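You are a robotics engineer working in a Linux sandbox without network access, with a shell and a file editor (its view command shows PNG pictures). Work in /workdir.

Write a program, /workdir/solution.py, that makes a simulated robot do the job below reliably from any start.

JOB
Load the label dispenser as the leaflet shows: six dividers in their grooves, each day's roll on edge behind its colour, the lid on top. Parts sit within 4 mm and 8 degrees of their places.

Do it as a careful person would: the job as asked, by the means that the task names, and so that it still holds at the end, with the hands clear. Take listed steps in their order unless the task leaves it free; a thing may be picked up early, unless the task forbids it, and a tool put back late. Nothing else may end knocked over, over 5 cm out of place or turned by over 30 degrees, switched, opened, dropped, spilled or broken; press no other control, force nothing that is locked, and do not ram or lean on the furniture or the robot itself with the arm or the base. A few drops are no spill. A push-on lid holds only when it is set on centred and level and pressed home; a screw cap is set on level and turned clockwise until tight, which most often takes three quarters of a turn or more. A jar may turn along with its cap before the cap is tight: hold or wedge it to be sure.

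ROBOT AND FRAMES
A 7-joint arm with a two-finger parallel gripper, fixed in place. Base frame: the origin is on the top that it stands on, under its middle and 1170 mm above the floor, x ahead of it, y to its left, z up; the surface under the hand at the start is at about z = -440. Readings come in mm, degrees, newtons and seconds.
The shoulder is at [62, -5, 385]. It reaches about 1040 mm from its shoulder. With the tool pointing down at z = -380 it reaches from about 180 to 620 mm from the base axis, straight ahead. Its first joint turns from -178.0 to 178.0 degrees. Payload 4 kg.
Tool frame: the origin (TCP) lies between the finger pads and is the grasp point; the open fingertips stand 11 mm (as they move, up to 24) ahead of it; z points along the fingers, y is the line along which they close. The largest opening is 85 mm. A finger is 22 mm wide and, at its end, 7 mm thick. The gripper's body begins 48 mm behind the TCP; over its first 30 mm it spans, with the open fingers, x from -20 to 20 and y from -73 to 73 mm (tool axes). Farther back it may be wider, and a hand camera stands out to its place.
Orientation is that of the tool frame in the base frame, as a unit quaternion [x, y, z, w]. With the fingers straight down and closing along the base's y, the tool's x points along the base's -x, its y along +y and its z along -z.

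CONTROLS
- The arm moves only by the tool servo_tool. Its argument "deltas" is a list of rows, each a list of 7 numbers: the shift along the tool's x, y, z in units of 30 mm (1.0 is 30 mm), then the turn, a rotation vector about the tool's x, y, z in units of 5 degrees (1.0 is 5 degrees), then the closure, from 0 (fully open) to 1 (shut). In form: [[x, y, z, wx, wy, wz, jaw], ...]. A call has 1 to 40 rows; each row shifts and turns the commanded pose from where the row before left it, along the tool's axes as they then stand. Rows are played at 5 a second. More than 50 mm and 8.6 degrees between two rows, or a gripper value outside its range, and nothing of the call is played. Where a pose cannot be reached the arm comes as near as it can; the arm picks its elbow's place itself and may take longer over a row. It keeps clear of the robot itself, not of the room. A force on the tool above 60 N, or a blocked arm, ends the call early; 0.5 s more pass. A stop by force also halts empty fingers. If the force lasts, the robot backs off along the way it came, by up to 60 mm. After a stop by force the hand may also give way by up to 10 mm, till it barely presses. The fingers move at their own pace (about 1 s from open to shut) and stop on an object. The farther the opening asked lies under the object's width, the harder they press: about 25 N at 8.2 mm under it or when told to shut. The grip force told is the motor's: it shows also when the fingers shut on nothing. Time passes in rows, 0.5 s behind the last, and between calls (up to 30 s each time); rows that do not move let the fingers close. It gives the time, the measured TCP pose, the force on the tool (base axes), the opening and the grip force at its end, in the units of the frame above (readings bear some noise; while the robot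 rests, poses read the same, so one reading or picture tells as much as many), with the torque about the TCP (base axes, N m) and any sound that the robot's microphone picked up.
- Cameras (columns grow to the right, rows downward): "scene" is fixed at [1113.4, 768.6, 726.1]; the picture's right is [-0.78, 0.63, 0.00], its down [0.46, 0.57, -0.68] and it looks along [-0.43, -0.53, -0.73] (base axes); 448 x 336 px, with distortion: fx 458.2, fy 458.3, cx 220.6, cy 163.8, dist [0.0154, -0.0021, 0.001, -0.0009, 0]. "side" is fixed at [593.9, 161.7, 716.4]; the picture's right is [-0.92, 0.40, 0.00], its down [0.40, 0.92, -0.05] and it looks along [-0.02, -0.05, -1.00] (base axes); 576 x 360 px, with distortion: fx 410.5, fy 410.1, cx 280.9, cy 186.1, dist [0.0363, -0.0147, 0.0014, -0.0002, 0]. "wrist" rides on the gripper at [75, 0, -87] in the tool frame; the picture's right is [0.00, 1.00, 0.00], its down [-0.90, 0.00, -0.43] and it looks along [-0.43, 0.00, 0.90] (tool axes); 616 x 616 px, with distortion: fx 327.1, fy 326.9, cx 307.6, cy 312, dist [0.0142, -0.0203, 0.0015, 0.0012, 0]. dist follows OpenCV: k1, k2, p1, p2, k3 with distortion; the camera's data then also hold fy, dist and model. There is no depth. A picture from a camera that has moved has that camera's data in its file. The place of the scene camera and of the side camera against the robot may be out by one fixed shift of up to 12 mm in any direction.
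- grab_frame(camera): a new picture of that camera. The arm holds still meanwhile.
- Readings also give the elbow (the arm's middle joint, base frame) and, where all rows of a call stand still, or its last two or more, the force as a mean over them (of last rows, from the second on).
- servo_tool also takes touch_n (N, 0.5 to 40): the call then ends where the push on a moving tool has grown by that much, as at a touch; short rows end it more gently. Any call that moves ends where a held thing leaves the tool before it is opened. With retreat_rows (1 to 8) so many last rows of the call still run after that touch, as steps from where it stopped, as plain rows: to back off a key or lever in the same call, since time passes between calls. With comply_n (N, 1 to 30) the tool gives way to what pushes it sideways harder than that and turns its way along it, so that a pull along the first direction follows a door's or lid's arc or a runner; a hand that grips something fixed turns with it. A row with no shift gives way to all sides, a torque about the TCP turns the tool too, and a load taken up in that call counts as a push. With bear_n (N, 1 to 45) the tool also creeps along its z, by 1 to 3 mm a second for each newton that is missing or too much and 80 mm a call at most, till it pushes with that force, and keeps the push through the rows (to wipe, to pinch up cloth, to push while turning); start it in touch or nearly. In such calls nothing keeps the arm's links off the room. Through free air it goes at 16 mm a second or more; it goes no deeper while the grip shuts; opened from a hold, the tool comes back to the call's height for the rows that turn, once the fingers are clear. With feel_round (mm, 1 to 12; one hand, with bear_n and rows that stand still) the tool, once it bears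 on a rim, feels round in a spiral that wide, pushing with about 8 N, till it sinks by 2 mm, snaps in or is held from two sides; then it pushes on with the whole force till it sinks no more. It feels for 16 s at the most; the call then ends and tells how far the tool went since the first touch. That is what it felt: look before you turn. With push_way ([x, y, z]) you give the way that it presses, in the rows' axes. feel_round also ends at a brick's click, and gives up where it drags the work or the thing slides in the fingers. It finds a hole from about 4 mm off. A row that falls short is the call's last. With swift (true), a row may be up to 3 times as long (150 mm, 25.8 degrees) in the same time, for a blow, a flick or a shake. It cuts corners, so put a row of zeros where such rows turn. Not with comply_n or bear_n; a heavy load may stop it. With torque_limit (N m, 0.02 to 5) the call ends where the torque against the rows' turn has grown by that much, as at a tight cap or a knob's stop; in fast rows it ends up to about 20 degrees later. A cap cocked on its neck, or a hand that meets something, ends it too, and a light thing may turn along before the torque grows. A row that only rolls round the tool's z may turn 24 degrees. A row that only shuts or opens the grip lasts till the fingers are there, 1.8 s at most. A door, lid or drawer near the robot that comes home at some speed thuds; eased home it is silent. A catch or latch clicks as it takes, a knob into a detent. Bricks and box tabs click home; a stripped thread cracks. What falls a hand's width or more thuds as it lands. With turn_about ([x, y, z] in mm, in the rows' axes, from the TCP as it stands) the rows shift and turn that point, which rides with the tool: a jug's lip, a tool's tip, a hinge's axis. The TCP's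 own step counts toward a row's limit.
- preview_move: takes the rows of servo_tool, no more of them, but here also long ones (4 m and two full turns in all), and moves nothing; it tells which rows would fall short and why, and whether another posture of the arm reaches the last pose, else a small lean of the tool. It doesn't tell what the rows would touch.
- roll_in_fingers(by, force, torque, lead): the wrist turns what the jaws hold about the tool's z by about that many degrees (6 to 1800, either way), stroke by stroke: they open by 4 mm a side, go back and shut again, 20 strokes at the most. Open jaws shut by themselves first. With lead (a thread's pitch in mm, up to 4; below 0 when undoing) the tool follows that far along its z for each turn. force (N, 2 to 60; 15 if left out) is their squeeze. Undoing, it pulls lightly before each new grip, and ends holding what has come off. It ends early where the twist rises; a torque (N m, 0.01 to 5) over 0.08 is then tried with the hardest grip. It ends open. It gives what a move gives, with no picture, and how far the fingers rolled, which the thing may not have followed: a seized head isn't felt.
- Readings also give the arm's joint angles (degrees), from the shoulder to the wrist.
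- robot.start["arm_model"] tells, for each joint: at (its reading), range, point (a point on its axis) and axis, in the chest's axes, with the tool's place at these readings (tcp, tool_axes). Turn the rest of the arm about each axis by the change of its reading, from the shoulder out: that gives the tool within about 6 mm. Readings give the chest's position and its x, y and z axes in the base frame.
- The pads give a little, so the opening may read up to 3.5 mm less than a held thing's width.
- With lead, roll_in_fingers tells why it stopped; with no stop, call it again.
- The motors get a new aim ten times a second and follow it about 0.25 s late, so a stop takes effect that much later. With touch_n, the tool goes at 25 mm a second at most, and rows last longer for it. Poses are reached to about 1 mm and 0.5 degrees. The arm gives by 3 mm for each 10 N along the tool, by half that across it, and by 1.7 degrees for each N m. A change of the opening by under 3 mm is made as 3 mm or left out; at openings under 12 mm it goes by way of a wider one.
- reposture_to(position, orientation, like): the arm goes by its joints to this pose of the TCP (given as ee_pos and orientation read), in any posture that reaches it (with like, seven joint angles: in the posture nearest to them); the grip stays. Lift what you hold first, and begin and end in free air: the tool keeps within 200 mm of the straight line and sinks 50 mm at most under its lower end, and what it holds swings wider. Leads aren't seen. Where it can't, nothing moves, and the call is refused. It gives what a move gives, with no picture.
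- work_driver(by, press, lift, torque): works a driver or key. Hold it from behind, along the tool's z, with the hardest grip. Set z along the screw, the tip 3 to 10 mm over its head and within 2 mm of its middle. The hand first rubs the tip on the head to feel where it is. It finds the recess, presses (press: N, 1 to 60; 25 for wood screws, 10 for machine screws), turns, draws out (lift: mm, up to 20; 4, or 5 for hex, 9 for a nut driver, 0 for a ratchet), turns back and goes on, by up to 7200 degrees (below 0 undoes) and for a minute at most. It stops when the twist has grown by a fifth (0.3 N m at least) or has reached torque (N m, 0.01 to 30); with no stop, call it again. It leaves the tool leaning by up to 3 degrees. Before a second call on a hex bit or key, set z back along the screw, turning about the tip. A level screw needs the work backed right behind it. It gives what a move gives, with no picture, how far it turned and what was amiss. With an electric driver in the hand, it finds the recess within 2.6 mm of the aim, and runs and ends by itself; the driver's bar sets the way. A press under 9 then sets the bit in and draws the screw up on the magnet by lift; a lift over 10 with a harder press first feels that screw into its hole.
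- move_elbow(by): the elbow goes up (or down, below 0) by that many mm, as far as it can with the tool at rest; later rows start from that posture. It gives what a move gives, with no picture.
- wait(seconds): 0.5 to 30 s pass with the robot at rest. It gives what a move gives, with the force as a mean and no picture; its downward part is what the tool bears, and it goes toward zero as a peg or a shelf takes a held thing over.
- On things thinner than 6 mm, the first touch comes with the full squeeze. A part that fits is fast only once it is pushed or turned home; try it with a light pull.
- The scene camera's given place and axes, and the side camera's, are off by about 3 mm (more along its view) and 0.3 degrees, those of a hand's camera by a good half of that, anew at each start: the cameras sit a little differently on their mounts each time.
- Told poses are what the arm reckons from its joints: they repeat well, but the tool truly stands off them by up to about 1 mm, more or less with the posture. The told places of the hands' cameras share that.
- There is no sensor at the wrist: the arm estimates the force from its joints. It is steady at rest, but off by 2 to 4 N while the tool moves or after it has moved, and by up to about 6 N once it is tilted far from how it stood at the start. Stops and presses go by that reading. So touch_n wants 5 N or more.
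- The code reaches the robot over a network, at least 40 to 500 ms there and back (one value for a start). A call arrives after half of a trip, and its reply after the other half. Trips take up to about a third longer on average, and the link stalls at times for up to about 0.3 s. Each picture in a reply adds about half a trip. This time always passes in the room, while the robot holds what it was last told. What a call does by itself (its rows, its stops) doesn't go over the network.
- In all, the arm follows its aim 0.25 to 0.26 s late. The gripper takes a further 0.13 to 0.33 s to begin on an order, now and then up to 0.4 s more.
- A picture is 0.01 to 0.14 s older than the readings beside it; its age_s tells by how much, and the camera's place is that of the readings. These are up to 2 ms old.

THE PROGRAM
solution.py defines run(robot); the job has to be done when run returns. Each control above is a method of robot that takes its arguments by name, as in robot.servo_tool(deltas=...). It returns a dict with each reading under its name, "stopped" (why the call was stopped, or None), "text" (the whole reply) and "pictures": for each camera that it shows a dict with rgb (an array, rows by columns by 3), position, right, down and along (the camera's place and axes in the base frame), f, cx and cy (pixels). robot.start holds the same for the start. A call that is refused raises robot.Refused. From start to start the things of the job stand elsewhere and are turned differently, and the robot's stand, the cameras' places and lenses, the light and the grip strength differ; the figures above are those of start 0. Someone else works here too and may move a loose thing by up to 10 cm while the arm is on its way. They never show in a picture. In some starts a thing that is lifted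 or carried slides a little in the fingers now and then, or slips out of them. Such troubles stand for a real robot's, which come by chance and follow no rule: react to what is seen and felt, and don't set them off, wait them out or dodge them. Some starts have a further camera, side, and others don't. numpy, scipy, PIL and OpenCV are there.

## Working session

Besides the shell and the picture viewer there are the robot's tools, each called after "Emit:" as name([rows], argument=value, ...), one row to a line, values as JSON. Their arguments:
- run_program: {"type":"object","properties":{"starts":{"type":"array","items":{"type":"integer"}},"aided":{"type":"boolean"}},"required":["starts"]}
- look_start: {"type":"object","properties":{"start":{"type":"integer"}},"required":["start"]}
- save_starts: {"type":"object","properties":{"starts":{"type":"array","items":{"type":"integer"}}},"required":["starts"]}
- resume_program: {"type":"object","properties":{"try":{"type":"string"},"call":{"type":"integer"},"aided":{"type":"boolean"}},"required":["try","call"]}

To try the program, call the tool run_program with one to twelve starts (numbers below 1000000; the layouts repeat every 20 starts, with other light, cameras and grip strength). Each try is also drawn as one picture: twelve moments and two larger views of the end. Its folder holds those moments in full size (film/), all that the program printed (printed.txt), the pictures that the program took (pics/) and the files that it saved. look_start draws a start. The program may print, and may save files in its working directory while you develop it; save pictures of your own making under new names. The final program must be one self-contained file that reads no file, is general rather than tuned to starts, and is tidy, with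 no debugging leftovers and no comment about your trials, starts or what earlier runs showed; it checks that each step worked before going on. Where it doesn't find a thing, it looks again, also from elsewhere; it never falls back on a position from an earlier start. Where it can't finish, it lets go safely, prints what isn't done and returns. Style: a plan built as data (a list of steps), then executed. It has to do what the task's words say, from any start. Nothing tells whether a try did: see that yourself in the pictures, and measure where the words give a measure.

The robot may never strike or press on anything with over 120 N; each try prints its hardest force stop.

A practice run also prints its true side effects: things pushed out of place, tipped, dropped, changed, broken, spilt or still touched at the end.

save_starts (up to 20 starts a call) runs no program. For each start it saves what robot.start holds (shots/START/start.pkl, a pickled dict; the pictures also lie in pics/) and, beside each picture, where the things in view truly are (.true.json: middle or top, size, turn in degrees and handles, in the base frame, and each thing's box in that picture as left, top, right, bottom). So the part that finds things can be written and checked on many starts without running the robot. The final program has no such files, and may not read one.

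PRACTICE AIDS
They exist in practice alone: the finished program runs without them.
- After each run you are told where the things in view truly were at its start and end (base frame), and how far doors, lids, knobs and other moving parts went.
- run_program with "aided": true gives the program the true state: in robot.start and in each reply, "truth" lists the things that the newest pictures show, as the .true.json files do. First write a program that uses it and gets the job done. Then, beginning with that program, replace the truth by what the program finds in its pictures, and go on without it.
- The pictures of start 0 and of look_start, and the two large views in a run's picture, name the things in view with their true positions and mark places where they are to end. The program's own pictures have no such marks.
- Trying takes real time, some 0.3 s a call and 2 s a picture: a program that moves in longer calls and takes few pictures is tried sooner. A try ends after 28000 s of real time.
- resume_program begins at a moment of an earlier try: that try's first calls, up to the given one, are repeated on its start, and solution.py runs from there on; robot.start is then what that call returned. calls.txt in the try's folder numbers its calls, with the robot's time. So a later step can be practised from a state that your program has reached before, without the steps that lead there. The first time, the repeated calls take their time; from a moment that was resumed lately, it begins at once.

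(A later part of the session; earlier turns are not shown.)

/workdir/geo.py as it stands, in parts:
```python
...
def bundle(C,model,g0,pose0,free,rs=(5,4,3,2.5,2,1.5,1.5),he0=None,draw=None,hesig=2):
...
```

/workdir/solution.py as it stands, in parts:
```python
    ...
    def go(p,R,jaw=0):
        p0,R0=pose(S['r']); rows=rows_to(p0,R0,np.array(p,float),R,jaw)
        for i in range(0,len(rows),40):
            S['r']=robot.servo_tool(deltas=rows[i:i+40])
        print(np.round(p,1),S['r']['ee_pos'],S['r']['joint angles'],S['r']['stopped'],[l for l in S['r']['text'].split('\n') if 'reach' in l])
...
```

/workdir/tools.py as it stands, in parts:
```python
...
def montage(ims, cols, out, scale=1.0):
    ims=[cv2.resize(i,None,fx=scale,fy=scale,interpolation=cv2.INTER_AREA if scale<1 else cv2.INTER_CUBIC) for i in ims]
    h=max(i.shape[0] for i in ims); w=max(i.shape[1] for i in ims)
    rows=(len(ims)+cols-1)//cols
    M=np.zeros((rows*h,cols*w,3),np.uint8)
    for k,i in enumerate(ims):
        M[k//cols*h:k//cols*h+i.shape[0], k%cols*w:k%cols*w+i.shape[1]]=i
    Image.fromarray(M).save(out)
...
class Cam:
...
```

```bash
cd /workdir; cat > mot.py <<'E'
from geo import *
s=pickle.load(open('runs/004_start4/shots.pkl','rb')); C=[Cam(x['pictures']['wrist']) for x in s]
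g={'L': 113.43, 'Li': 110.86, 'W': 41.5, 'We': 42.15, 'Wi': 38.38, 'H': 69.27, 'h': 21.66, 'fl': 4.21, 'p': 32, 'cy': 16.48, 'cl': 10.78, 'cw': 1.39, 'cz': 7.31, 'go': 3.18, 'gi': 3.18, 'gy': 32.5, 'gz': 21.9}
import io,contextlib
v=[c for c,x in zip(C,s) if x['tag']=='view']
x,_,ims=bundle(v,disp,g,[629,52,-439,96],[],rs=(8,6,5,4,3,2,1.5,1.5))
p0=None
for c,r in zip(C,s):
    if r['tag'] in('over','view'): continue
    with contextlib.redirect_stdout(io.StringIO()):
        y,_,_=bundle([c],disp,g,x[:4],[],rs=(4,3,2,1.5,1.5),he0=x[4:10],hesig=.01)
    st=r['state'];R=Rot.from_quat(st['orientation']).as_matrix()
    if p0 is None: p0=np.array(st['ee_pos']);c0=c.pos
    print(r['tag'],'ee',(st['ee_pos']-p0).round(1),'cam',(c.pos-c0).round(1),'fit',(y[:4]-x[:4]).round(2),st['joint angles'])
montage([c.rgb for c,x in zip(C,s) if x['tag'] in('over','view')],3,'v/a.png')
E
python3 mot.py
```

```text
8 4273 0.48
6 4295 0.43
5 4291 0.32
4 4272 0.28
3 4243 0.26
2 4197 0.26
1.5 4192 0.25
1.5 4187 0.25
pose [ 628.7    51.95 -439.     95.69] he [-0.24  0.89 -1.6  -0.06 -0.17 -0.03]
{'L': 113.43, 'Li': 110.86, 'W': 41.5, 'We': 42.15, 'Wi': 38.38, 'H': 69.27, 'h': 21.66, 'fl': 4.21, 'p': 32.0, 'cy': 16.48, 'cl': 10.78, 'cw': 1.39, 'cz': 7.31, 'go': 3.18, 'gi': 3.18, 'gy': 32.5, 'gz': 21.9}
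[[-0.0, -0.1, 0.0], [-0.1, 0.3, -0.1], [0.2, -0.1, -0.1], [-0.1, 0.1, 0.0], [-0.0, -0.1, 0.1]]
(1, 0.3) ee [0. 0. 0.] cam [0. 0. 0.] fit [ 0.06 -0.45  0.    0.03] [-9.1, 113.0, -31.0, 52.5, -93.5, -23.8, 126.0]
(1, 0.3) ee [0.1 0.  0.1] cam [-0.3 -0.2  0. ] fit [-0.31 -0.6   0.    0.03] [-9.1, 113.0, -31.0, 52.5, -93.5, -23.8, 126.0]
(1, 0.3) ee [-0.4 -1.2 -0.2] cam [-0.3 -0.7  0. ] fit [ 0.12 -0.19 -0.    0.  ] [-9.2, 113.0, -30.9, 52.6, -93.3, -23.7, 125.8]
(1, 0.3) ee [-0.5 -1.1 -0.4] cam [-0.4 -0.6 -0.1] fit [ 0.15 -0.17 -0.    0.  ] [-9.2, 113.0, -30.9, 52.6, -93.3, -23.7, 125.8]
(1, 0.3) ee [-0.5 -1.1 -0.3] cam [-0.4 -0.7 -0.1] fit [ 0.14 -0.23 -0.   -0.  ] [-9.2, 113.0, -30.9, 52.6, -93.3, -23.7, 125.8]
(1, 0.3) ee [-0.7 -2.2 -0.2] cam [-0.5 -2.  -0.2] fit [ 0.17 -0.27 -0.    0.03] [-9.3, 113.0, -30.9, 52.7, -93.3, -23.6, 125.9]
(1, 0.3) ee [-0.4 -2.1  0.1] cam [-0.3 -1.8  0. ] fit [ 0.11 -0.26 -0.    0.03] [-9.3, 113.0, -30.9, 52.6, -93.4, -23.7, 126.0]
(1, 0.3) ee [-0.5 -2.1  0. ] cam [-0.4 -1.8 -0.1] fit [ 0.12 -0.27 -0.    0.02] [-9.3, 113.0, -30.9, 52.6, -93.4, -23.7, 126.0]
(1, -0.3) ee [-0.5 -2.1  0. ] cam [-0.4 -1.8  0. ] fit [ 0.07 -0.27 -0.    0.03] [-9.3, 113.0, -30.9, 52.6, -93.4, -23.7, 126.0]
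(1, -0.3) ee [-0.5 -2.1  0. ] cam [-0.4 -1.8  0. ] fit [ 0.08 -0.27 -0.    0.02] [-9.3, 113.0, -30.9, 52.6, -93.4, -23.7, 126.0]
(1, -0.3) ee [-0.4 -2.1  0. ] cam [-0.4 -1.8  0. ] fit [ 0.07 -0.26 -0.    0.02] [-9.3, 113.0, -30.9, 52.6, -93.4, -23.7, 126.0]
(1, -0.3) ee [ 0.  -1.  -0.1] cam [ 0.1 -0.8 -0.1] fit [ 0.04 -0.3  -0.    0.03] [-9.2, 113.0, -31.0, 52.5, -93.5, -23.8, 126.2]
(1, -0.3) ee [-0.1 -1.2 -0.2] cam [ 0.1 -1.  -0.1] fit [ 0.06 -0.34 -0.    0.04] [-9.2, 113.0, -31.0, 52.5, -93.5, -23.8, 126.1]
(1, -0.3) ee [ 0.  -1.2 -0.1] cam [ 0.1 -1.  -0.1] fit [ 0.03 -0.33 -0.    0.03] [-9.2, 113.0, -31.0, 52.5, -93.5, -23.8, 126.1]
(1, -0.3) ee [-0.8 -0.6 -0.3] cam [-0.6 -0.2  0. ] fit [ 0.12 -0.06 -0.    0.01] [-9.1, 113.0, -30.8, 52.7, -93.3, -23.7, 125.7]
(1, -0.3) ee [0.  0.2 0.1] cam [-0.2  0.5 -0.1] fit [-0.13 -0.22 -0.    0.03] [-9.0, 113.0, -31.0, 52.5, -93.5, -23.8, 126.0]
(0, 0.3) ee [-0.1  0.   0. ] cam [-0.2  0.4 -0.1] fit [-0.09 -0.21 -0.    0.04] [-9.1, 113.0, -31.0, 52.5, -93.5, -23.8, 126.0]
(0, 0.3) ee [0. 0. 0.] cam [-0.2  0.4 -0.1] fit [-0.14 -0.18 -0.    0.03] [-9.1, 113.0, -31.0, 52.5, -93.5, -23.8, 126.0]
(0, 0.3) ee [0. 0. 0.] cam [-0.2  0.4 -0.1] fit [-0.11 -0.21 -0.    0.03] [-9.1, 113.0, -31.0, 52.5, -93.5, -23.8, 126.0]
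(0, 0.3) ee [ 0.6 -0.3  0. ] cam [ 0.7 -0.1  0. ] fit [ 0.24 -0.43  0.    0.04] [-9.1, 113.1, -31.2, 52.3, -93.6, -23.9, 126.3]
(0, 0.3) ee [ 0.6 -0.1  0. ] cam [0.7 0.  0.1] fit [ 0.19 -0.47  0.    0.02] [-9.1, 113.1, -31.1, 52.3, -93.6, -23.9, 126.3]
(2, -1) ee [ 0.9 -0.2  1.2] cam [0.9 0.2 1.3] fit [ 0.12 -0.15  0.    0.03] [-9.1, 112.9, -31.1, 52.6, -93.5, -23.9, 126.1]
(2, -1) ee [ 0.8 -0.4  2.1] cam [1.1 0.  2.3] fit [ 0.3  -0.28  0.    0.03] [-9.1, 112.7, -31.0, 52.8, -93.5, -23.9, 125.9]
(2, -1) ee [ 1.1 -0.2  3.2] cam [1.1 0.1 3.3] fit [ 0.09 -0.15 -0.    0.01] [-9.2, 112.6, -31.0, 53.0, -93.4, -23.9, 125.8]
(2, -1) ee [-0.1  0.3  4.3] cam [0.1 0.6 4.3] fit [-0.06 -0.28 -0.    0.03] [-9.1, 112.3, -30.7, 53.4, -93.1, -23.8, 125.1]
(5, 0.2) ee [0.  0.2 4.3] cam [0.1 0.5 4.2] fit [-0.06 -0.28 -0.    0.03] [-9.1, 112.3, -30.8, 53.4, -93.1, -23.8, 125.2]
(5, 0.2) ee [-0.1  0.2  4.2] cam [0.1 0.5 4.2] fit [-0.05 -0.29 -0.    0.03] [-9.1, 112.3, -30.7, 53.4, -93.1, -23.8, 125.2]
(5, 0.2) ee [0.1 0.1 4.3] cam [ 0.  -0.8  4.7] fit [ 0.16 -0.22  0.    0.03] [-9.3, 112.2, -30.4, 53.8, -92.5, -23.0, 123.9]
(5, 0.2) ee [0.  0.2 4.3] cam [-0.1 -0.7  4.6] fit [ 0.16 -0.23 -0.    0.03] [-9.3, 112.2, -30.4, 53.8, -92.5, -23.0, 123.9]
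jump ee [ -0.5 -29.8   0.8] cam [ -1.  -30.6   0.7] fit [-0.11 -0.09  0.   -0.  ] [-12.8, 112.7, -30.5, 53.5, -93.3, -22.5, 129.2]
wait ee [ -0.3 -31.3   0.5] cam [ -0.8 -31.    0.9] fit [-0.02 -0.25  0.    0.01] [-12.9, 112.7, -30.3, 53.6, -93.0, -22.3, 128.9]
jump ee [-0.5 29.3  0. ] cam [-0.8 29.5  0.2] fit [ 0.13 -0.27  0.    0.07] [-5.9, 113.3, -31.5, 51.8, -93.0, -24.2, 123.5]
wait ee [-0.5 29.1  0. ] cam [-0.8 29.3  0.1] fit [ 0.09 -0.26  0.    0.07] [-6.0, 113.3, -31.5, 51.9, -93.0, -24.1, 123.5]
jump ee [ -0.1 -30.7   0.5] cam [  0.1 -31.5   0.1] fit [ 0.09 -0.4  -0.    0.02] [-13.3, 113.0, -31.4, 53.0, -94.1, -23.1, 130.7]
wait ee [  0.  -30.7   0.3] cam [  0.1 -31.1   0.1] fit [-0.08 -0.27 -0.    0.02] [-13.2, 113.0, -31.4, 52.9, -94.1, -23.2, 130.6]
jump ee [-0.3 29.  -0.2] cam [-0.8 29.9  0.1] fit [0.11 0.02 0.   0.06] [-5.9, 113.3, -31.5, 51.8, -92.8, -24.3, 123.3]
wait ee [-0.4 29.  -0.2] cam [-0.9 29.6  0.1] fit [ 0.12 -0.11  0.    0.05] [-6.0, 113.3, -31.5, 51.9, -92.8, -24.2, 123.3]
jump ee [ -0.9 -30.6   0. ] cam [ -1.2 -31.1  -0.1] fit [-0.01 -0.3  -0.    0.01] [-13.4, 113.0, -31.1, 53.4, -93.4, -22.4, 130.3]
wait ee [ -0.4 -30.6   0.2] cam [ -0.7 -30.9   0. ] fit [-0.12 -0.24 -0.    0.02] [-13.3, 113.0, -31.0, 53.3, -93.4, -22.5, 130.2]
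jump ee [-0.5 29.1  0.1] cam [ 0.2 28.7  0.1] fit [ 0.36 -0.15  0.   -0.05] [-6.3, 113.4, -32.1, 51.7, -93.3, -24.4, 124.0]
wait ee [-0.2 28.9 -0.1] cam [-0.2 28.4 -0.3] fit [ 0.14 -0.24  0.    0.03] [-6.2, 113.5, -32.1, 51.6, -93.4, -24.5, 124.0]
```

View /workdir/v/a.png

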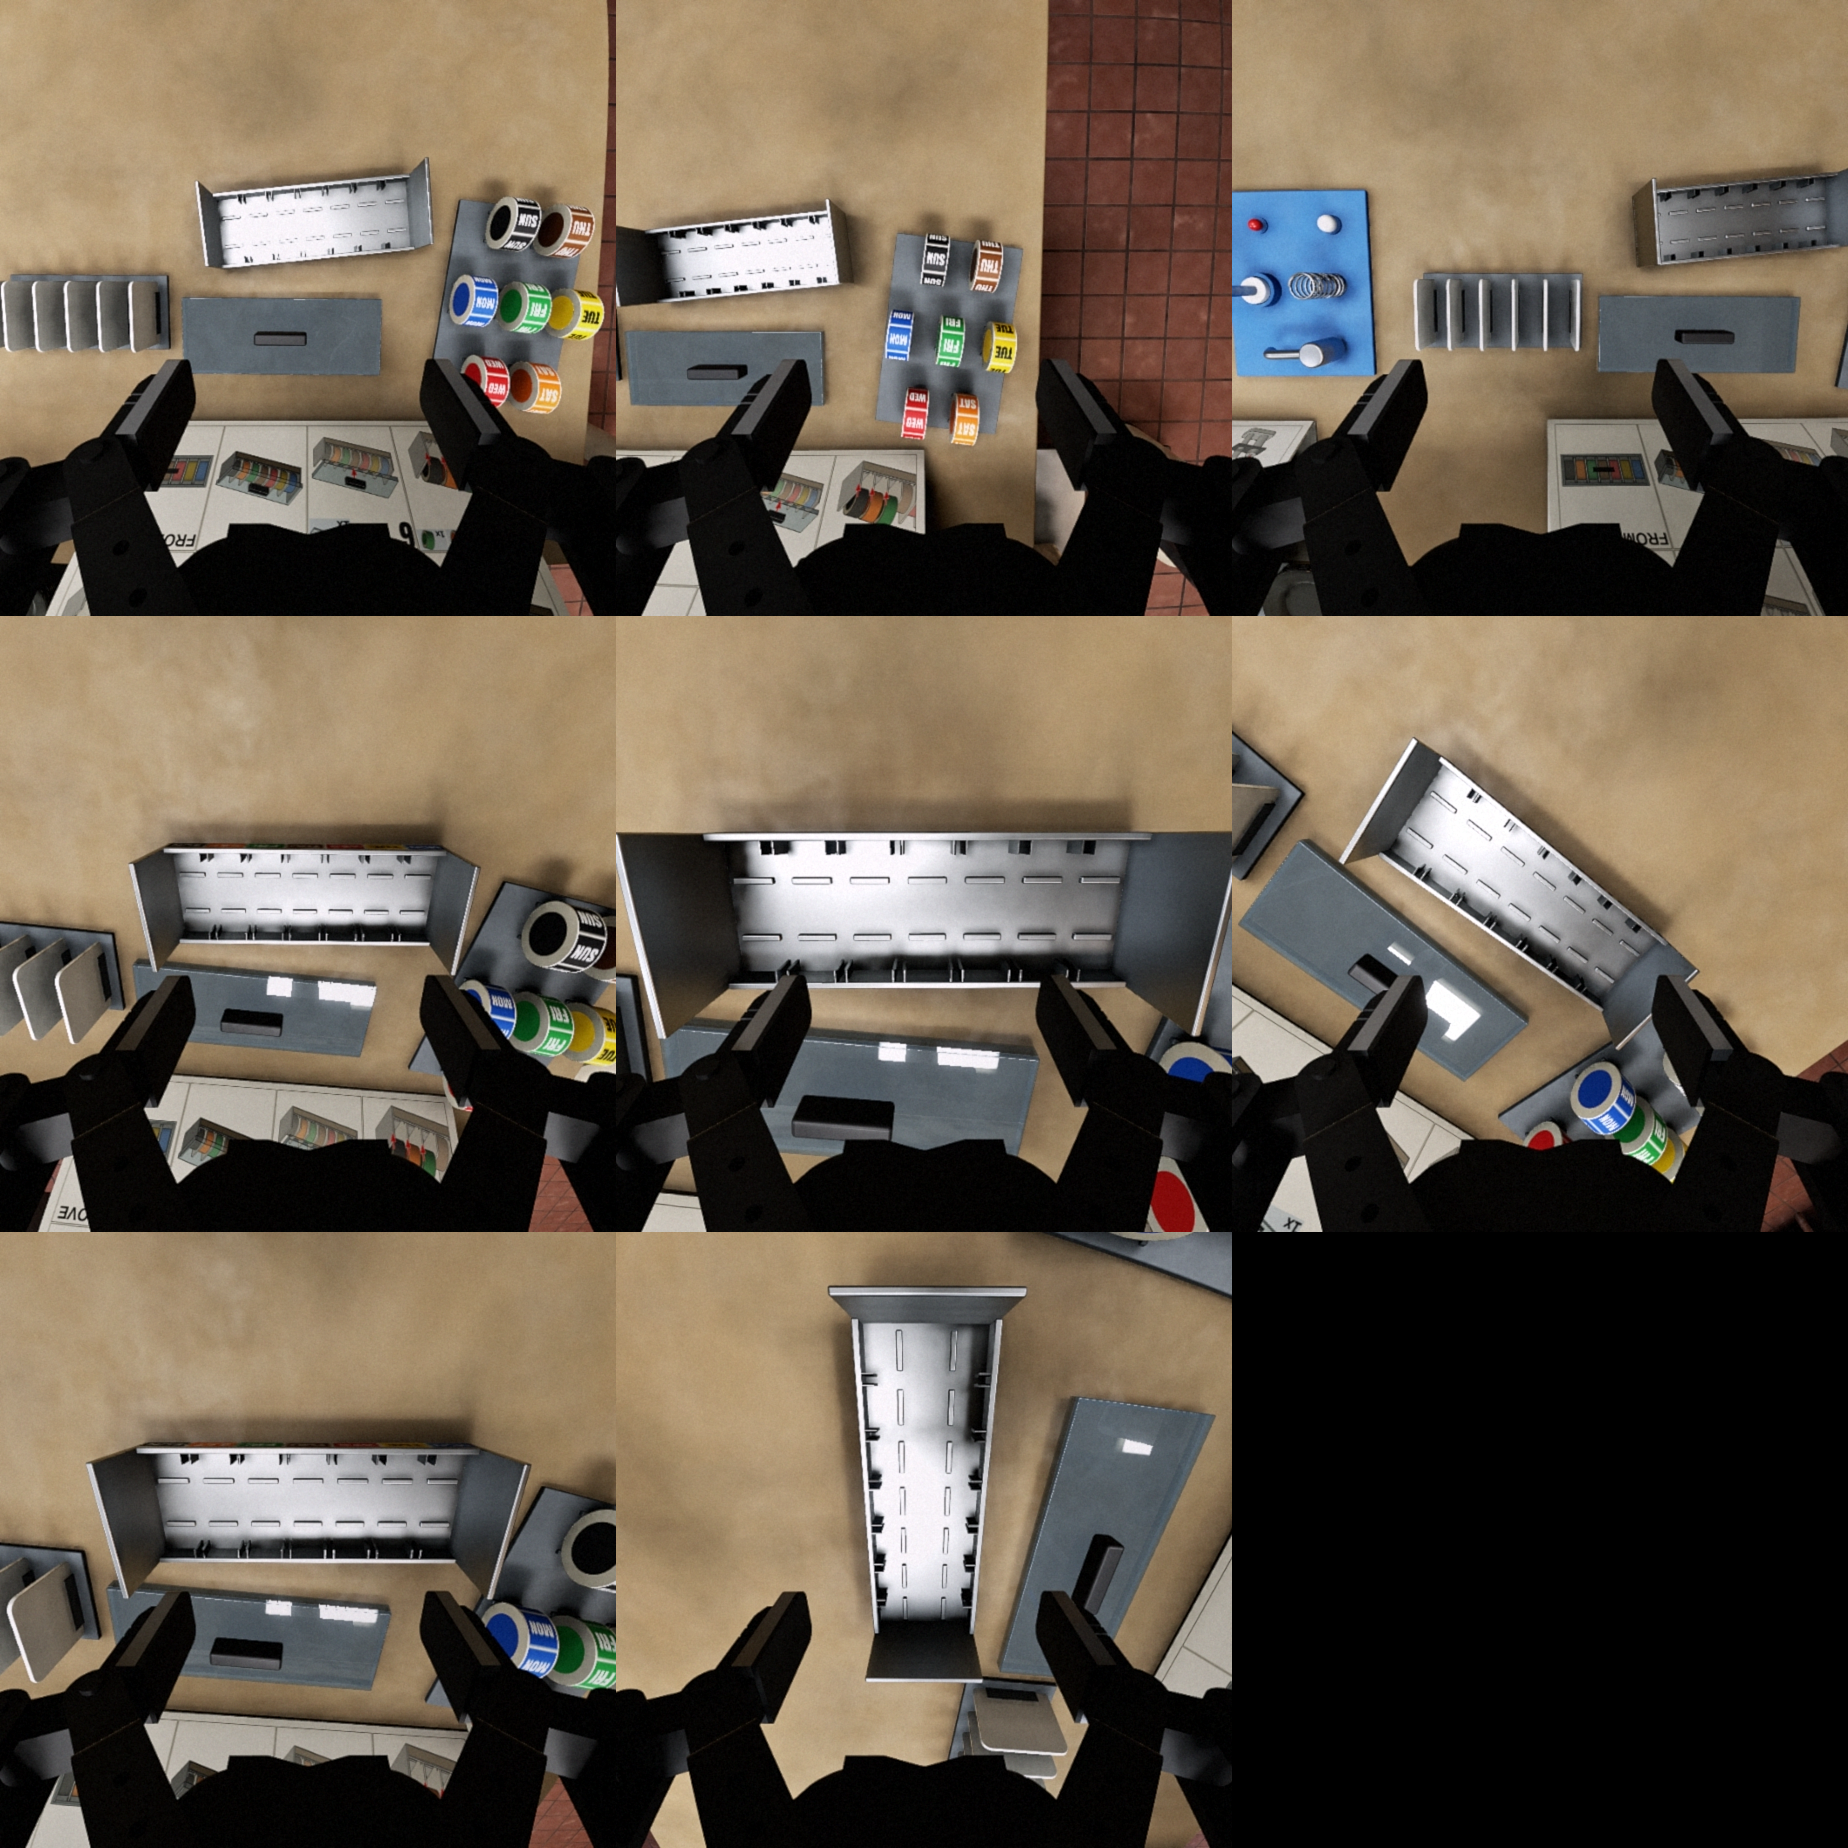

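```bash
cd /workdir; mkdir -p src; cat > src/a_base.py <<'E'
"""Loads the day label dispenser: six dividers, seven rolls, the lid.

Lengths are in mm and angles in degrees. A pose is a 4 x 4 matrix. Every part is found by
matching a model of its edges to the pictures, and is looked at again before it is taken,
while it is held, and after it has been let go.
"""
import itertools
from dataclasses import dataclass, field

import cv2
import numpy as np
from scipy.spatial.transform import Rotation

X, Y, Z = np.eye(3)

# The dispenser. Its x runs from Monday to Sunday, its y from the colour strip to the back.
PITCH, FLOOR, RIM, END_TOP = 32.0, 5.0, 22.6, 70.0
DIVIDER_WIDTH, DIVIDER_HEIGHT = 75.0, 60.0
ROLL_RADIUS, ROLL_WIDTH, CORE_RADIUS = 27.5, 25.0, 19.0
LID_SKIRT, LID_TOP, HANDLE_TOP = 10.0, 13.5, 36.0
PLATE = 6.0
DAY_COLOURS = {
    "Monday": (30, 85, 200), "Tuesday": (235, 205, 25), "Wednesday": (205, 30, 40),
    "Thursday": (135, 80, 45), "Friday": (35, 150, 65), "Saturday": (240, 135, 30),
    "Sunday": (35, 33, 35),
}
DAYS = list(DAY_COLOURS)


class Trouble(Exception):
    """A step went wrong in a way that another attempt may put right."""


# ---------------------------------------------------------------------------- poses

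def unit(vector):
    return vector / np.linalg.norm(vector, axis=-1, keepdims=True)


def wrap(angle, period=360.0):
    return (angle + period / 2) % period - period / 2


def bearing(vector):
    return float(np.degrees(np.arctan2(vector[1], vector[0])))


def level(yaw):
    return np.array([np.cos(np.radians(yaw)), np.sin(np.radians(yaw)), 0.0])


def pose_of(position=(0, 0, 0), turn=(0, 0, 0)):
    """A pose from a position and a rotation vector or matrix."""
    pose = np.eye(4)
    turn = np.asarray(turn, float)
    pose[:3, :3] = turn if turn.ndim == 2 else Rotation.from_rotvec(turn, degrees=True).as_matrix()
    pose[:3, 3] = position
    return pose


def turn_of(pose):
    return Rotation.from_matrix(pose[:3, :3]).as_rotvec(degrees=True)


def inverse(pose):
    return pose_of(-pose[:3, :3].T @ pose[:3, 3], pose[:3, :3].T)


def apply(pose, points):
    return np.asarray(points, float) @ pose[:3, :3].T + pose[:3, 3]


def shifted(pose, by):
    return pose_of(by) @ pose


def turned(pose, turn, pivot):
    return pose_of(pivot, turn) @ pose_of(-np.asarray(pivot)) @ pose


def apart(one, other):
    """The distance and the angle between two poses."""
    between = inverse(one) @ other
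    return np.linalg.norm(between[:3, 3]), np.linalg.norm(turn_of(between))


E
cat > src/b_shapes.py <<'E'
# ---------------------------------------------------------------------------- models

@dataclass
class Shape:
    """Points on a thing's edges, and convex solids that hide what lies behind them."""
    points: np.ndarray
    tangents: np.ndarray
    weights: np.ndarray
    solids: list
    radius: float = field(init=False)

    def __post_init__(self):
        self.radius = float(np.linalg.norm(self.points, axis=1).max())


def make_shape(edges, solids, spacing=3.0):
    """edges holds (start, end, weight)."""
    points, tangents, weights = [], [], []
    for start, end, weight in edges:
        start, run = np.asarray(start, float), np.subtract(end, start)
        count = max(1, round(np.linalg.norm(run) / spacing))
        points += [start + run * (k + 0.5) / count for k in range(count)]
        tangents += [unit(run)] * count
        weights += [weight] * count
    return Shape(np.array(points), np.array(tangents), np.array(weights, float), solids)


def block(corner, opposite, margin=0.3):
    return np.eye(3), np.minimum(corner, opposite) + margin, np.maximum(corner, opposite) - margin


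def chain(points, weight=1.0):
    return [(a, b, weight) for a, b in zip(points, points[1:])]


def rectangle(x, y, half_x, half_y, z, weight=1.0):
    corners = [(-1, -1), (1, -1), (1, 1), (-1, 1), (-1, -1)]
    return chain([(x + i * half_x, y + j * half_y, z) for i, j in corners], weight)


def circle(x, radius, weight=1.0):
    return chain([(x, *(radius * level(a))[:2]) for a in np.linspace(0, 360, 49)], weight)


def dispenser_shape():
    edges, solids = [], [block((-111, -41.5, 0), (111, 41.5, FLOOR))]
    for side in (-1, 1):
        edges += [((side * x, -40, END_TOP), (side * x, 40, END_TOP), 2) for x in (111, 113.6)]
        edges += [((-111, side * y, RIM), (111, side * y, RIM), 1) for y in (38.4, 41.5)]
        edges += [((side * 112.3, y, RIM), (side * 112.3, y, END_TOP), 0.5) for y in (-42, 42)]
        edges += [((side * 111, -30, FLOOR), (side * 111, 30, FLOOR), 0.5)]
        solids += [block((side * 111, -41.8, 0), (side * 113.6, 41.8, END_TOP)),
                   block((-111, side * 38.4, 0), (111, side * 41.5, RIM))]
        for x in PITCH * np.arange(-3, 4):
            edges += [((x - 10, side * y, 8.2), (x + 10, side * y, 8.2), 0.5) for y in (15.1, 17.9)]
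            edges += [((x + dx, side * 15.1, 8.2), (x + dx, side * 17.9, 8.2), 3) for dx in (-10.8, 10.8)]
        for x, dx in itertools.product(PITCH * np.arange(-2.5, 3), (-3.2, 3.2)):
            edges += [((x + dx, side * 32.8, RIM), (x + dx, side * 38.2, RIM), 1)]
    return make_shape(edges, solids)


def divider_shape():
    """Its x is its normal and its origin its middle."""
    y, z, corner = DIVIDER_WIDTH / 2 - 0.2, DIVIDER_HEIGHT / 2 - 0.2, 5.0
    outline = []
    for quarter, (i, j) in enumerate([(1, 1), (-1, 1), (-1, -1), (1, -1)]):
        outline += [(i * (y - corner), j * (z - corner)) + corner * level(90 * quarter + a)[:2] for a in (0, 45, 90)]
    edges = [edge for x in (-1.5, 1.5) for edge in chain([(x, *p) for p in outline + outline[:1]])]
    normals = np.array([X, Y, Z, unit(Y + Z), unit(Y - Z)])
    half = np.array([1.5, y, z] + [(y + z - 2 * corner) / np.sqrt(2) + corner] * 2) - 0.25
    return make_shape(edges, [(normals, -half, half)], 2.5)


def roll_shape():
    """Its x is its axis and its origin its middle."""
    edges = []
    for side in (-1, 1):
        edges += circle(side * 12.5, ROLL_RADIUS, 0.6) + circle(side * 11.0, ROLL_RADIUS + 0.2)
        edges += circle(side * 12.9, CORE_RADIUS, 1.5)
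    normals = np.array([X] + [(0, *level(a)[:2]) for a in np.arange(0, 180, 15)])
    half = np.array([ROLL_WIDTH / 2 - 0.2] + [ROLL_RADIUS - 0.4] * 12)
    return make_shape(edges, [(normals, -half, half)], 4.0)


def lid_shape():
    """Its x is its length and its origin the middle of its lower rim."""
    edges = rectangle(0, 0, 118.3, 45.7, LID_TOP) + rectangle(0, 0, 118.5, 46, 0, 0.4)
    edges += rectangle(0, 0, 29.5, 6.2, HANDLE_TOP - 0.8) + rectangle(0, 0, 29.5, 7, LID_TOP + 1.2)
    return make_shape(edges, [block((-118.3, -45.7, 0), (118.3, 45.7, LID_TOP)),
                              block((-29.5, -6.2, 0), (29.5, 6.2, HANDLE_TOP - 0.8))], 4.0)


def fingertip(opening):
    """How far the fingertips stand ahead of the TCP."""
    return 24.2 - 57 * (1 - np.sqrt(1 - (opening / 114 - 0.087) ** 2))


def hand_solids(opening):
    tip, gap = fingertip(opening), opening / 2
    solids = [block((-39, -42, -170), (39, 42, -58))]
    for side in (-1, 1):
        solids += [block((-12.5, side * (gap - 1.5), tip + 1.5), (12.5, side * (gap + 10), tip - 39)),
                   block((-14, side * gap, tip - 8), (12, side * (gap + 15), tip - 39)),
                   block((-21, side * (gap - 4), tip - 31), (21, side * (gap + 22), -100)),
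                   block((-16, side * gap, tip - 35), (16, side * 85, -100))]
    return solids


DISPENSER, DIVIDER, ROLL, LID = dispenser_shape(), divider_shape(), roll_shape(), lid_shape()


E
cat > src/c_view.py <<'E'
# ---------------------------------------------------------------------------- pictures

WRIST_MOUNT = pose_of((75, 0, -86.8), np.array([[0, -0.90259, -0.43051], [1, 0, 0], [0, -0.43051, 0.90259]]))


class View:
    """A picture with its camera. A wrist view also knows where the hand is in it."""

    def __init__(self, picture, mount=None, opening=85.0):
        axes = np.array([picture["right"], picture["down"], picture["along"]], float).T
        self.pose = pose_of(picture["position"], Rotation.from_matrix(axes).as_matrix())
        self.rgb = np.asarray(picture["rgb"], np.float32)[..., :3].copy()
        self.focal = np.array([picture["f"], picture.get("fy", picture["f"])], float)
        self.centre = np.array([picture["cx"], picture["cy"]], float)
        self.lens = np.array(picture.get("dist", np.zeros(5)), float)
        self.tool, self.hand = None, []
        if mount is not None:
            self.tool = self.pose @ inverse(WRIST_MOUNT)
            self.pose = self.tool @ mount
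            self.hand = [(self.tool, hand_solids(opening))]
        self.eye = self.pose[:3, 3]

    def project(self, points):
        """The pixels of points, and whether each lies in the picture."""
        local = (points - self.eye) @ self.pose[:3, :3]
        depth = np.maximum(local[..., 2], 1.0)
        x, y = np.clip(local[..., 0] / depth, -1.4, 1.4), np.clip(local[..., 1] / depth, -1.4, 1.4)
        k1, k2, p1, p2, k3 = self.lens
        r2 = x * x + y * y
        gain = 1 + r2 * (k1 + r2 * (k2 + r2 * k3))
        pixels = np.stack([x * gain + 2 * p1 * x * y + p2 * (r2 + 2 * x * x),
                           y * gain + 2 * p2 * x * y + p1 * (r2 + 2 * y * y)], -1) * self.focal + self.centre
        inside = (pixels > 3) & (pixels < np.array(self.rgb.shape[1::-1]) - 4)
        return pixels, inside.all(-1) & (local[..., 2] > 20)

    def sample(self, pixels, image=None):
        grid = pixels.reshape(len(pixels), -1, 2).astype(np.float32)
        image = self.rgb if image is None else image
        values = cv2.remap(image, grid, None, cv2.INTER_LINEAR, borderMode=cv2.BORDER_REPLICATE)
        return values.reshape(pixels.shape[:-1] + image.shape[2:])

    def sees(self, points, bodies=()):
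        """Which points lie in the picture, behind neither the hand nor a (pose, solids) body."""
        seen = self.project(points)[1]
        for pose, solids in [*bodies, *self.hand]:
            back = inverse(pose)
            local, eye = apply(back, points), apply(back, self.eye)
            for normals, low, high in solids:
                start = local @ normals.T
                run = normals @ eye - start + 1e-9
                a, b = (low - start) / run, (high - start) / run
                enter, leave = np.minimum(a, b).max(1), np.maximum(a, b).min(1)
                seen &= ~((enter < leave) & (leave > 0) & (enter < 1))
        return seen


# ---------------------------------------------------------------------------- fitting a model

STEP = 0.5


@dataclass
class Fit:
    pose: np.ndarray
    support: float = 0.0
    count: int = 0


class EdgeScan:
    """How strong the picture's edges are along the normal through each visible model point."""

    def __init__(self, shape, pose, views, others, reach):
        points, tangents = apply(pose, shape.points), shape.tangents @ pose[:3, :3].T
        self.offsets = np.arange(-reach, reach + STEP / 2, STEP)
        across = np.arange(-reach - STEP, reach + 1.5 * STEP, STEP)
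        nudges = [apply(pose @ pose_of(0.1 * d[:3], 0.1 * d[3:]), shape.points) for d in np.eye(6)]
        strengths, slopes, weights = [np.zeros((0, len(self.offsets)))], [np.zeros((0, 6))], [np.zeros(0)]
        for view in views:
            pixels = view.project(points)[0]
            along = view.project(points + tangents)[0] - pixels
            length = np.linalg.norm(along, axis=1) + 1e-9
            keep = view.sees(points, [(pose, shape.solids), *others])
            keep &= length * np.linalg.norm(points - view.eye, axis=1) > 0.12 * view.focal[0]
            if not keep.any():
                continue
            pixels, along = pixels[keep], along[keep] / length[keep, None]
            normal = along[:, ::-1] * (1, -1)
            grid = pixels[:, None] + across[:, None] * normal[:, None]
            profile = sum(view.sample(grid + t * along[:, None]) for t in (-1.5, -0.5, 0.5, 1.5)) / 4
            change = np.linalg.norm(profile[:, 2:] - profile[:, :-2], axis=2)
            strengths.append(change / (40 + profile[:, 1:-1].mean(2)))
            slopes.append(np.stack([((view.project(n[keep])[0] - pixels) * normal).sum(1) / 0.1 for n in nudges], 1))
            weights.append(shape.weights[keep])
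        self.strength, self.slope, self.weight = map(np.concatenate, (strengths, slopes, weights))
        self.count = len(self.weight)

    def peaks(self):
        """The places of the strength's local maxima, and how much each counts (0 to 1)."""
        left, middle, right = self.strength[:, :-2], self.strength[:, 1:-1], self.strength[:, 2:]
        is_peak = (middle >= left) & (middle > right)
        place = self.offsets[1:-1] + STEP * is_peak * (right - left) / (2 * (2 * middle - left - right) + 1e-9)
        return place, is_peak * middle ** 2 / (middle ** 2 + 0.12 ** 2)

    def search(self, spread):
        """The change of pose, within about twice the spread, that puts most points on edges."""
        random = np.random.default_rng(0)
        stride = max(1, self.count // 350)
        slope, weight = self.slope[::stride], self.weight[::stride]
        place, worth = (a[::stride] for a in self.peaks())
        rows = np.arange(len(slope))
        best = np.zeros((1, 6))
        for scale, width, keep in ((1.0, 2.5, 24), (0.35, 1.5, 10), (0.12, 0.9, 1)):
            near = np.exp(-0.5 * ((self.offsets[:, None] - self.offsets[1:-1]) / width) ** 2)
            score = np.pad((worth[:, None] * near).max(2), ((0, 0), (1, 1)))
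            trials = np.vstack([best, best[random.integers(len(best), size=2500)]
                                + scale * spread * random.standard_normal((2500, 6))])
            columns = np.rint((trials @ slope.T - self.offsets[0]) / STEP).astype(int) + 1
            total = score[rows, np.clip(columns, 0, score.shape[1] - 1)] @ weight / weight.sum()
            total -= 0.004 * ((trials / (spread + 1e-9)) ** 2).sum(1)
            best = trials[np.argsort(-total)[:keep]]
        return best[0]


def fit(shape, guess, views, spread, others=()):
    """Fits a shape to views. spread: how far off each of the guess's own six axes may be."""
    spread = np.asarray(spread, float)
    scan = EdgeScan(shape, guess, views, others, 2)
    if scan.count < 12:
        return Fit(guess)
    reach = np.clip(np.ceil(2.5 * np.percentile(np.linalg.norm(scan.slope * spread, axis=1), 80)), 4, 40)
    change = EdgeScan(shape, guess, views, others, reach).search(spread)
    stiffness = 1 / (spread + 1e-4) ** 2
    for width in (2.0, 1.3, 0.9, 0.7):
        scan = EdgeScan(shape, guess @ pose_of(change[:3], change[3:]), views, others, 5)
        if scan.count < 12:
            return Fit(guess)
        place, worth = scan.peaks()
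        step = np.zeros(6)
        for _ in range(5):
            miss = place - (scan.slope @ step)[:, None]
            vote = worth * np.exp(-0.5 * (miss / width) ** 2)
            share = vote / (vote.sum(1, keepdims=True) + 0.15) * scan.weight[:, None] * 0.3
            normal = scan.slope.T @ (scan.slope * share.sum(1, keepdims=True)) + np.diag(stiffness)
            step += np.linalg.solve(normal, scan.slope.T @ (share * miss).sum(1) - stiffness * (change + step))
        change = change + step
    on_edge = (worth * (np.abs(miss) < 1.1)).max(1)
    return Fit(guess @ pose_of(change[:3], change[3:]), on_edge @ scan.weight / scan.weight.sum(), scan.count)


E
cat > dv.py <<'E'
import glob,pickle,json,numpy as np,cv2
from PIL import Image
from tools import montage,start,truth,crop
for f in sorted(glob.glob('src/[a-y]_*.py')): exec(compile(open(f).read(),f,'exec'))
def draw(view,items,k=2,others=(),gamma=1):
    im=cv2.resize((255*(view.rgb/255)**gamma).astype(np.uint8),None,fx=k,fy=k,interpolation=cv2.INTER_CUBIC)
    for it in items:
        sh,pose=it[:2]; col=it[2] if len(it)>2 else (255,0,255)
        P=apply(pose,sh.points); ok=view.sees(P,[(pose,sh.solids),*others])
        for u in view.project(P)[0][ok]: cv2.circle(im,tuple(np.round((u+.5)*k-.5).astype(int)),1,col,-1)
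    return im
def label(im,t):
    im=np.ascontiguousarray(im); cv2.putText(im,t,(4,16),0,.55,(0,0,0),3); cv2.putText(im,t,(4,16),0,.55,(0,255,255),1); return im
def p6(T): return np.r_[T[:3,3],turn_of(T)].round(2)
np.set_printoptions(suppress=True,linewidth=200)
E
cat > fing.py <<'E'
from dv import *
from scipy.optimize import least_squares
def mount(he): return WRIST_MOUNT@pose_of(he[:3],-np.array(he[3:]))
s7=pickle.load(open('runs/003_start7/shots.pkl','rb'))[:12]
v=View(s7[0]['pictures']['wrist'],mount([.88,.3,.58,0,-.06,.05]))
def back(u,vv,axis,val):
    u=u/3-1/3;vv=vv/3+330-1/3; M=mount([.88,.3,.58,0,-.06,.05])
    K=np.array([[v.focal[0],0,v.centre[0]],[0,v.focal[1],v.centre[1]],[0,0,1]])
    n=cv2.undistortPoints(np.array([[[u,vv]]]),K,v.lens)[0,0]; r=M[:3,:3]@np.r_[n,1]
    return (M[:3,3]+r*(val-M[axis,3])/r[axis]).round(2)
for name,pts in dict(tip=[(490,92,0,11),(545,92,0,11),(1290,93,0,11),(1340,93,0,11)],
   far=[(570,232,0,-11),(458,486,0,-11),(1260,240,0,-11),(1370,490,0,-11)],
   innertip=[(560,112,2,11),(575,190,2,11),(1272,115,2,11),(1258,190,2,11)],
   outer=[(486,95,0,11),(463,130,0,11),(1344,97,0,11),(1367,133,0,11)],
   knuckle=[(410,510,0,15),(545,845,0,15),(1413,510,0,15),(1270,845,0,15)],
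   palm=[(667,601,0,15),(790,601,0,15),(910,634,0,15),(1030,601,0,15),(1150,601,0,15),(658,642,0,15),(1158,642,0,15)]).items():
    print(name,[back(*p).tolist() for p in pts])
E
python3 fing.py
```

```text
tip [[11.0, -48.7, 8.07], [11.0, -42.4, 8.06], [11.0, 42.88, 8.01], [11.0, 48.59, 8.05]]
far [[-11.0, -43.41, 9.65], [-11.0, -42.78, -24.77], [-11.0, 42.78, 8.37], [-11.0, 42.71, -25.03]]
innertip [[6.18, -42.42, 11.0], [-5.5, -42.39, 11.0], [5.86, 42.57, 11.0], [-5.37, 42.53, 11.0]]
outer [[11.0, -48.91, 7.47], [11.0, -48.71, 0.81], [11.0, 48.73, 7.24], [11.0, 48.57, 0.45]]
knuckle [[15.0, -31.88, -45.2], [15.0, -17.39, -62.43], [15.0, 32.17, -45.08], [15.0, 17.64, -62.35]]
palm [[15.0, -14.12, -50.78], [15.0, -6.9, -50.76], [15.0, 0.15, -52.58], [15.0, 7.17, -50.74], [15.0, 14.21, -50.73], [15.0, -14.11, -53.05], [15.0, 14.19, -52.99]]
```

```bash
cd /workdir; cat >> src/c_view.py <<'E'
def calibrate_wrist(pictures):
    """Where the wrist camera truly sits on the tool, from the outline of the open hand."""
    outline = [((11, 43, 8.05), (11, 48.4, 8.05), 2), ((-11, 42.7, 6), (-11, 42.7, -24), 1),
               ((6, 42.5, 11), (-5.4, 42.5, 11), 1), ((11, 48.7, 7), (11, 48.7, 1), 1),
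               ((15, 32, -45.15), (15, 17.5, -62.4), 0.3), ((15, 7.4, -50.75), (15, 13.8, -50.75), 1),
               ((15, 0.4, -52.5), (15, 6.7, -50.85), 1), ((15, 14.15, -51), (15, 14.15, -52.8), 1)]
    to_camera = inverse(WRIST_MOUNT)
    shape = make_shape([(apply(to_camera, np.multiply(a, (1, side, 1))), apply(to_camera, np.multiply(b, (1, side, 1))), w)
                        for a, b, w in outline for side in (-1, 1)], [], 1.0)
    views = [View({**picture, "position": np.zeros(3), "right": X, "down": Y, "along": Z}) for picture in pictures]
    found = fit(shape, np.eye(4), views, (1.3, 1.3, 1.3, 0.12, 0.12, 0.12))
    return WRIST_MOUNT @ inverse(found.pose) if found.support > 0.4 else WRIST_MOUNT


E
cat > t1.py <<'E'
from dv import *
import time
def he(M): d=inverse(WRIST_MOUNT)@M; return np.r_[d[:3,3],-turn_of(d)].round(2)
A=[]
for i in range(20):
    A.append(he(calibrate_wrist([start(i)['pictures']['wrist']]))); print(i,A[-1])
print(np.mean(A,0),np.std(A,0))
for f,n in(('003_start7',12),('004_start4',6)):
    s=pickle.load(open(f'runs/{f}/shots.pkl','rb')); P=[x['pictures']['wrist'] for x in s]
    for k in range(0,n,3): print(f,he(calibrate_wrist(P[k:k+3])))
    M=calibrate_wrist(P[:3])
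    G=pose_of([260,-195,0],-87*Z) if n==12 else pose_of([629,52,-440],96*Z)
    ims=[]
    for p in P[:n]+P[-3:]:
        v=View(p,M); t=time.time(); r=fit(DISPENSER,G@pose_of([3,-2,1],2*Z),[v],(3,3,2,0,0,2)); print(p6(r.pose),round(r.support,2),r.count,round(time.time()-t,2))
v=View(P[4],M); uu=np.stack(np.meshgrid(np.arange(616),np.arange(616)),-1).reshape(-1,2)
s=pickle.load(open(f'runs/003_start7/shots.pkl','rb')); M=calibrate_wrist([s[0]['pictures']['wrist']])
for x in [s[11]]+s[12:17]:
    v=View(x['pictures']['wrist'],M,x['state']['gripper_width'])
    W=apply(v.pose,np.c_[(uu-v.centre)/v.focal,np.ones(len(uu))]*300); m=v.sees(W).reshape(616,616)
    im=v.rgb.copy(); im[~m]=im[~m]*.6+(100,0,0); ims.append(im[300:].astype(np.uint8))
montage(ims,3,'v/a.png')
E
python3 t1.py
```

```text
0 [ 0.72 -0.29 -1.15 -0.01 -0.07 -0.05]
1 [ 0.02  0.26  1.24 -0.01 -0.04  0.09]
2 [-0.53 -1.24  0.3  -0.07 -0.03 -0.03]
3 [ 0.35 -0.25  1.97 -0.09 -0.    0.  ]
4 [ 0.01  0.74 -0.69  0.01 -0.04 -0.04]
5 [ 1.52  0.93  1.1   0.04 -0.1   0.04]
6 [ 0.88  1.54  1.17  0.03 -0.08  0.03]
7 [ 0.97  0.36  0.73  0.02 -0.07  0.02]
8 [ 0.02  1.21  5.23 -0.04 -0.02  0.05]
9 [-0.46  2.1  -0.87 -0.04 -0.05 -0.03]
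10 [-0.55  1.03  0.02  0.07 -0.01 -0.01]
11 [ 1.29  0.88 -1.81  0.02 -0.06 -0.09]
12 [-2.1  -0.19  1.4  -0.01 -0.01 -0.06]
13 [ 1.19 -0.95  0.2  -0.   -0.09 -0.02]
14 [-1.34  1.28  0.87  0.09  0.06 -0.01]
15 [ 0.32 -0.96  3.21 -0.06 -0.02  0.01]
16 [ 0.49  0.32  1.22 -0.08 -0.05  0.01]
17 [-2.01 -0.52  0.26 -0.07  0.02  0.  ]
18 [-0.28  0.17  1.34  0.01  0.05  0.04]
19 [-1.33  0.56  0.27  0.02 -0.01 -0.04]
[-0.041   0.349   0.8005 -0.0085 -0.031  -0.0045] [1.02334207 0.87042461 1.50789083 0.04840196 0.04205948 0.04165033]
003_start7 [ 0.88  0.28  0.71  0.1  -0.08  0.09]
003_start7 [ 0.93  0.32  0.67  0.04 -0.07  0.05]
003_start7 [ 0.91  0.32  0.67  0.05 -0.08  0.07]
003_start7 [ 0.93  0.38  0.67  0.01 -0.07  0.06]
[ 260.59 -194.89   -0.86   -0.      0.    -86.94] 0.93 524 0.11
[ 260.56 -194.69   -0.91    0.      0.    -86.92] 0.92 555 0.11
[ 260.64 -194.61   -1.03    0.      0.    -86.95] 0.9 530 0.1
[ 260.44 -195.04   -0.88    0.      0.    -86.89] 0.9 410 0.1
[ 260.53 -194.74   -1.19    0.     -0.    -86.9 ] 0.92 336 0.08
[ 260.69 -195.24   -0.89    0.      0.    -86.92] 0.95 338 0.08
[ 260.91 -194.3    -1.      0.     -0.    -86.89] 0.91 728 0.07
[ 260.66 -194.57   -1.05    0.     -0.    -86.92] 0.95 748 0.07
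[ 260.31 -194.5    -1.07    0.      0.    -86.9 ] 0.94 548 0.13
[ 260.26 -194.74   -0.83    0.      0.    -86.9 ] 0.94 471 0.08
[ 260.44 -195.65   -0.93    0.      0.    -86.91] 0.96 534 0.09
[ 260.49 -194.42   -0.98   -0.      0.    -86.98] 0.9 748 0.06
[ 260.47 -194.44   -0.97   -0.      0.    -87.  ] 0.9 748 0.05
[ 260.47 -194.44   -0.96   -0.      0.    -87.  ] 0.89 748 0.06
[ 260.56 -194.44   -0.96   -0.      0.    -87.  ] 0.9 748 0.06
004_start4 [-0.1   0.59 -0.52  0.09 -0.13 -0.07]
004_start4 [-0.06  0.62 -0.49  0.09 -0.11 -0.09]
[ 627.19   52.32 -441.77   -0.      0.     95.59] 0.79 750 0.05
[ 627.17   51.14 -442.04   -0.      0.     95.67] 0.76 657 0.07
[ 627.4    53.31 -440.54   -0.      0.     95.83] 0.79 619 0.07
[ 627.84   52.19 -441.18    0.      0.     95.62] 0.84 744 0.05
[ 628.38   51.44 -440.94    0.     -0.     95.69] 0.87 665 0.1
[ 628.37   51.37 -440.98    0.     -0.     95.69] 0.87 665 0.1
[ 628.06   51.63 -440.66    0.     -0.     95.64] 0.85 717 0.05
[ 628.22   51.67 -441.      0.      0.     95.67] 0.84 748 0.06
[ 628.65   52.94 -441.1     0.     -0.     95.62] 0.9 750 0.05
```

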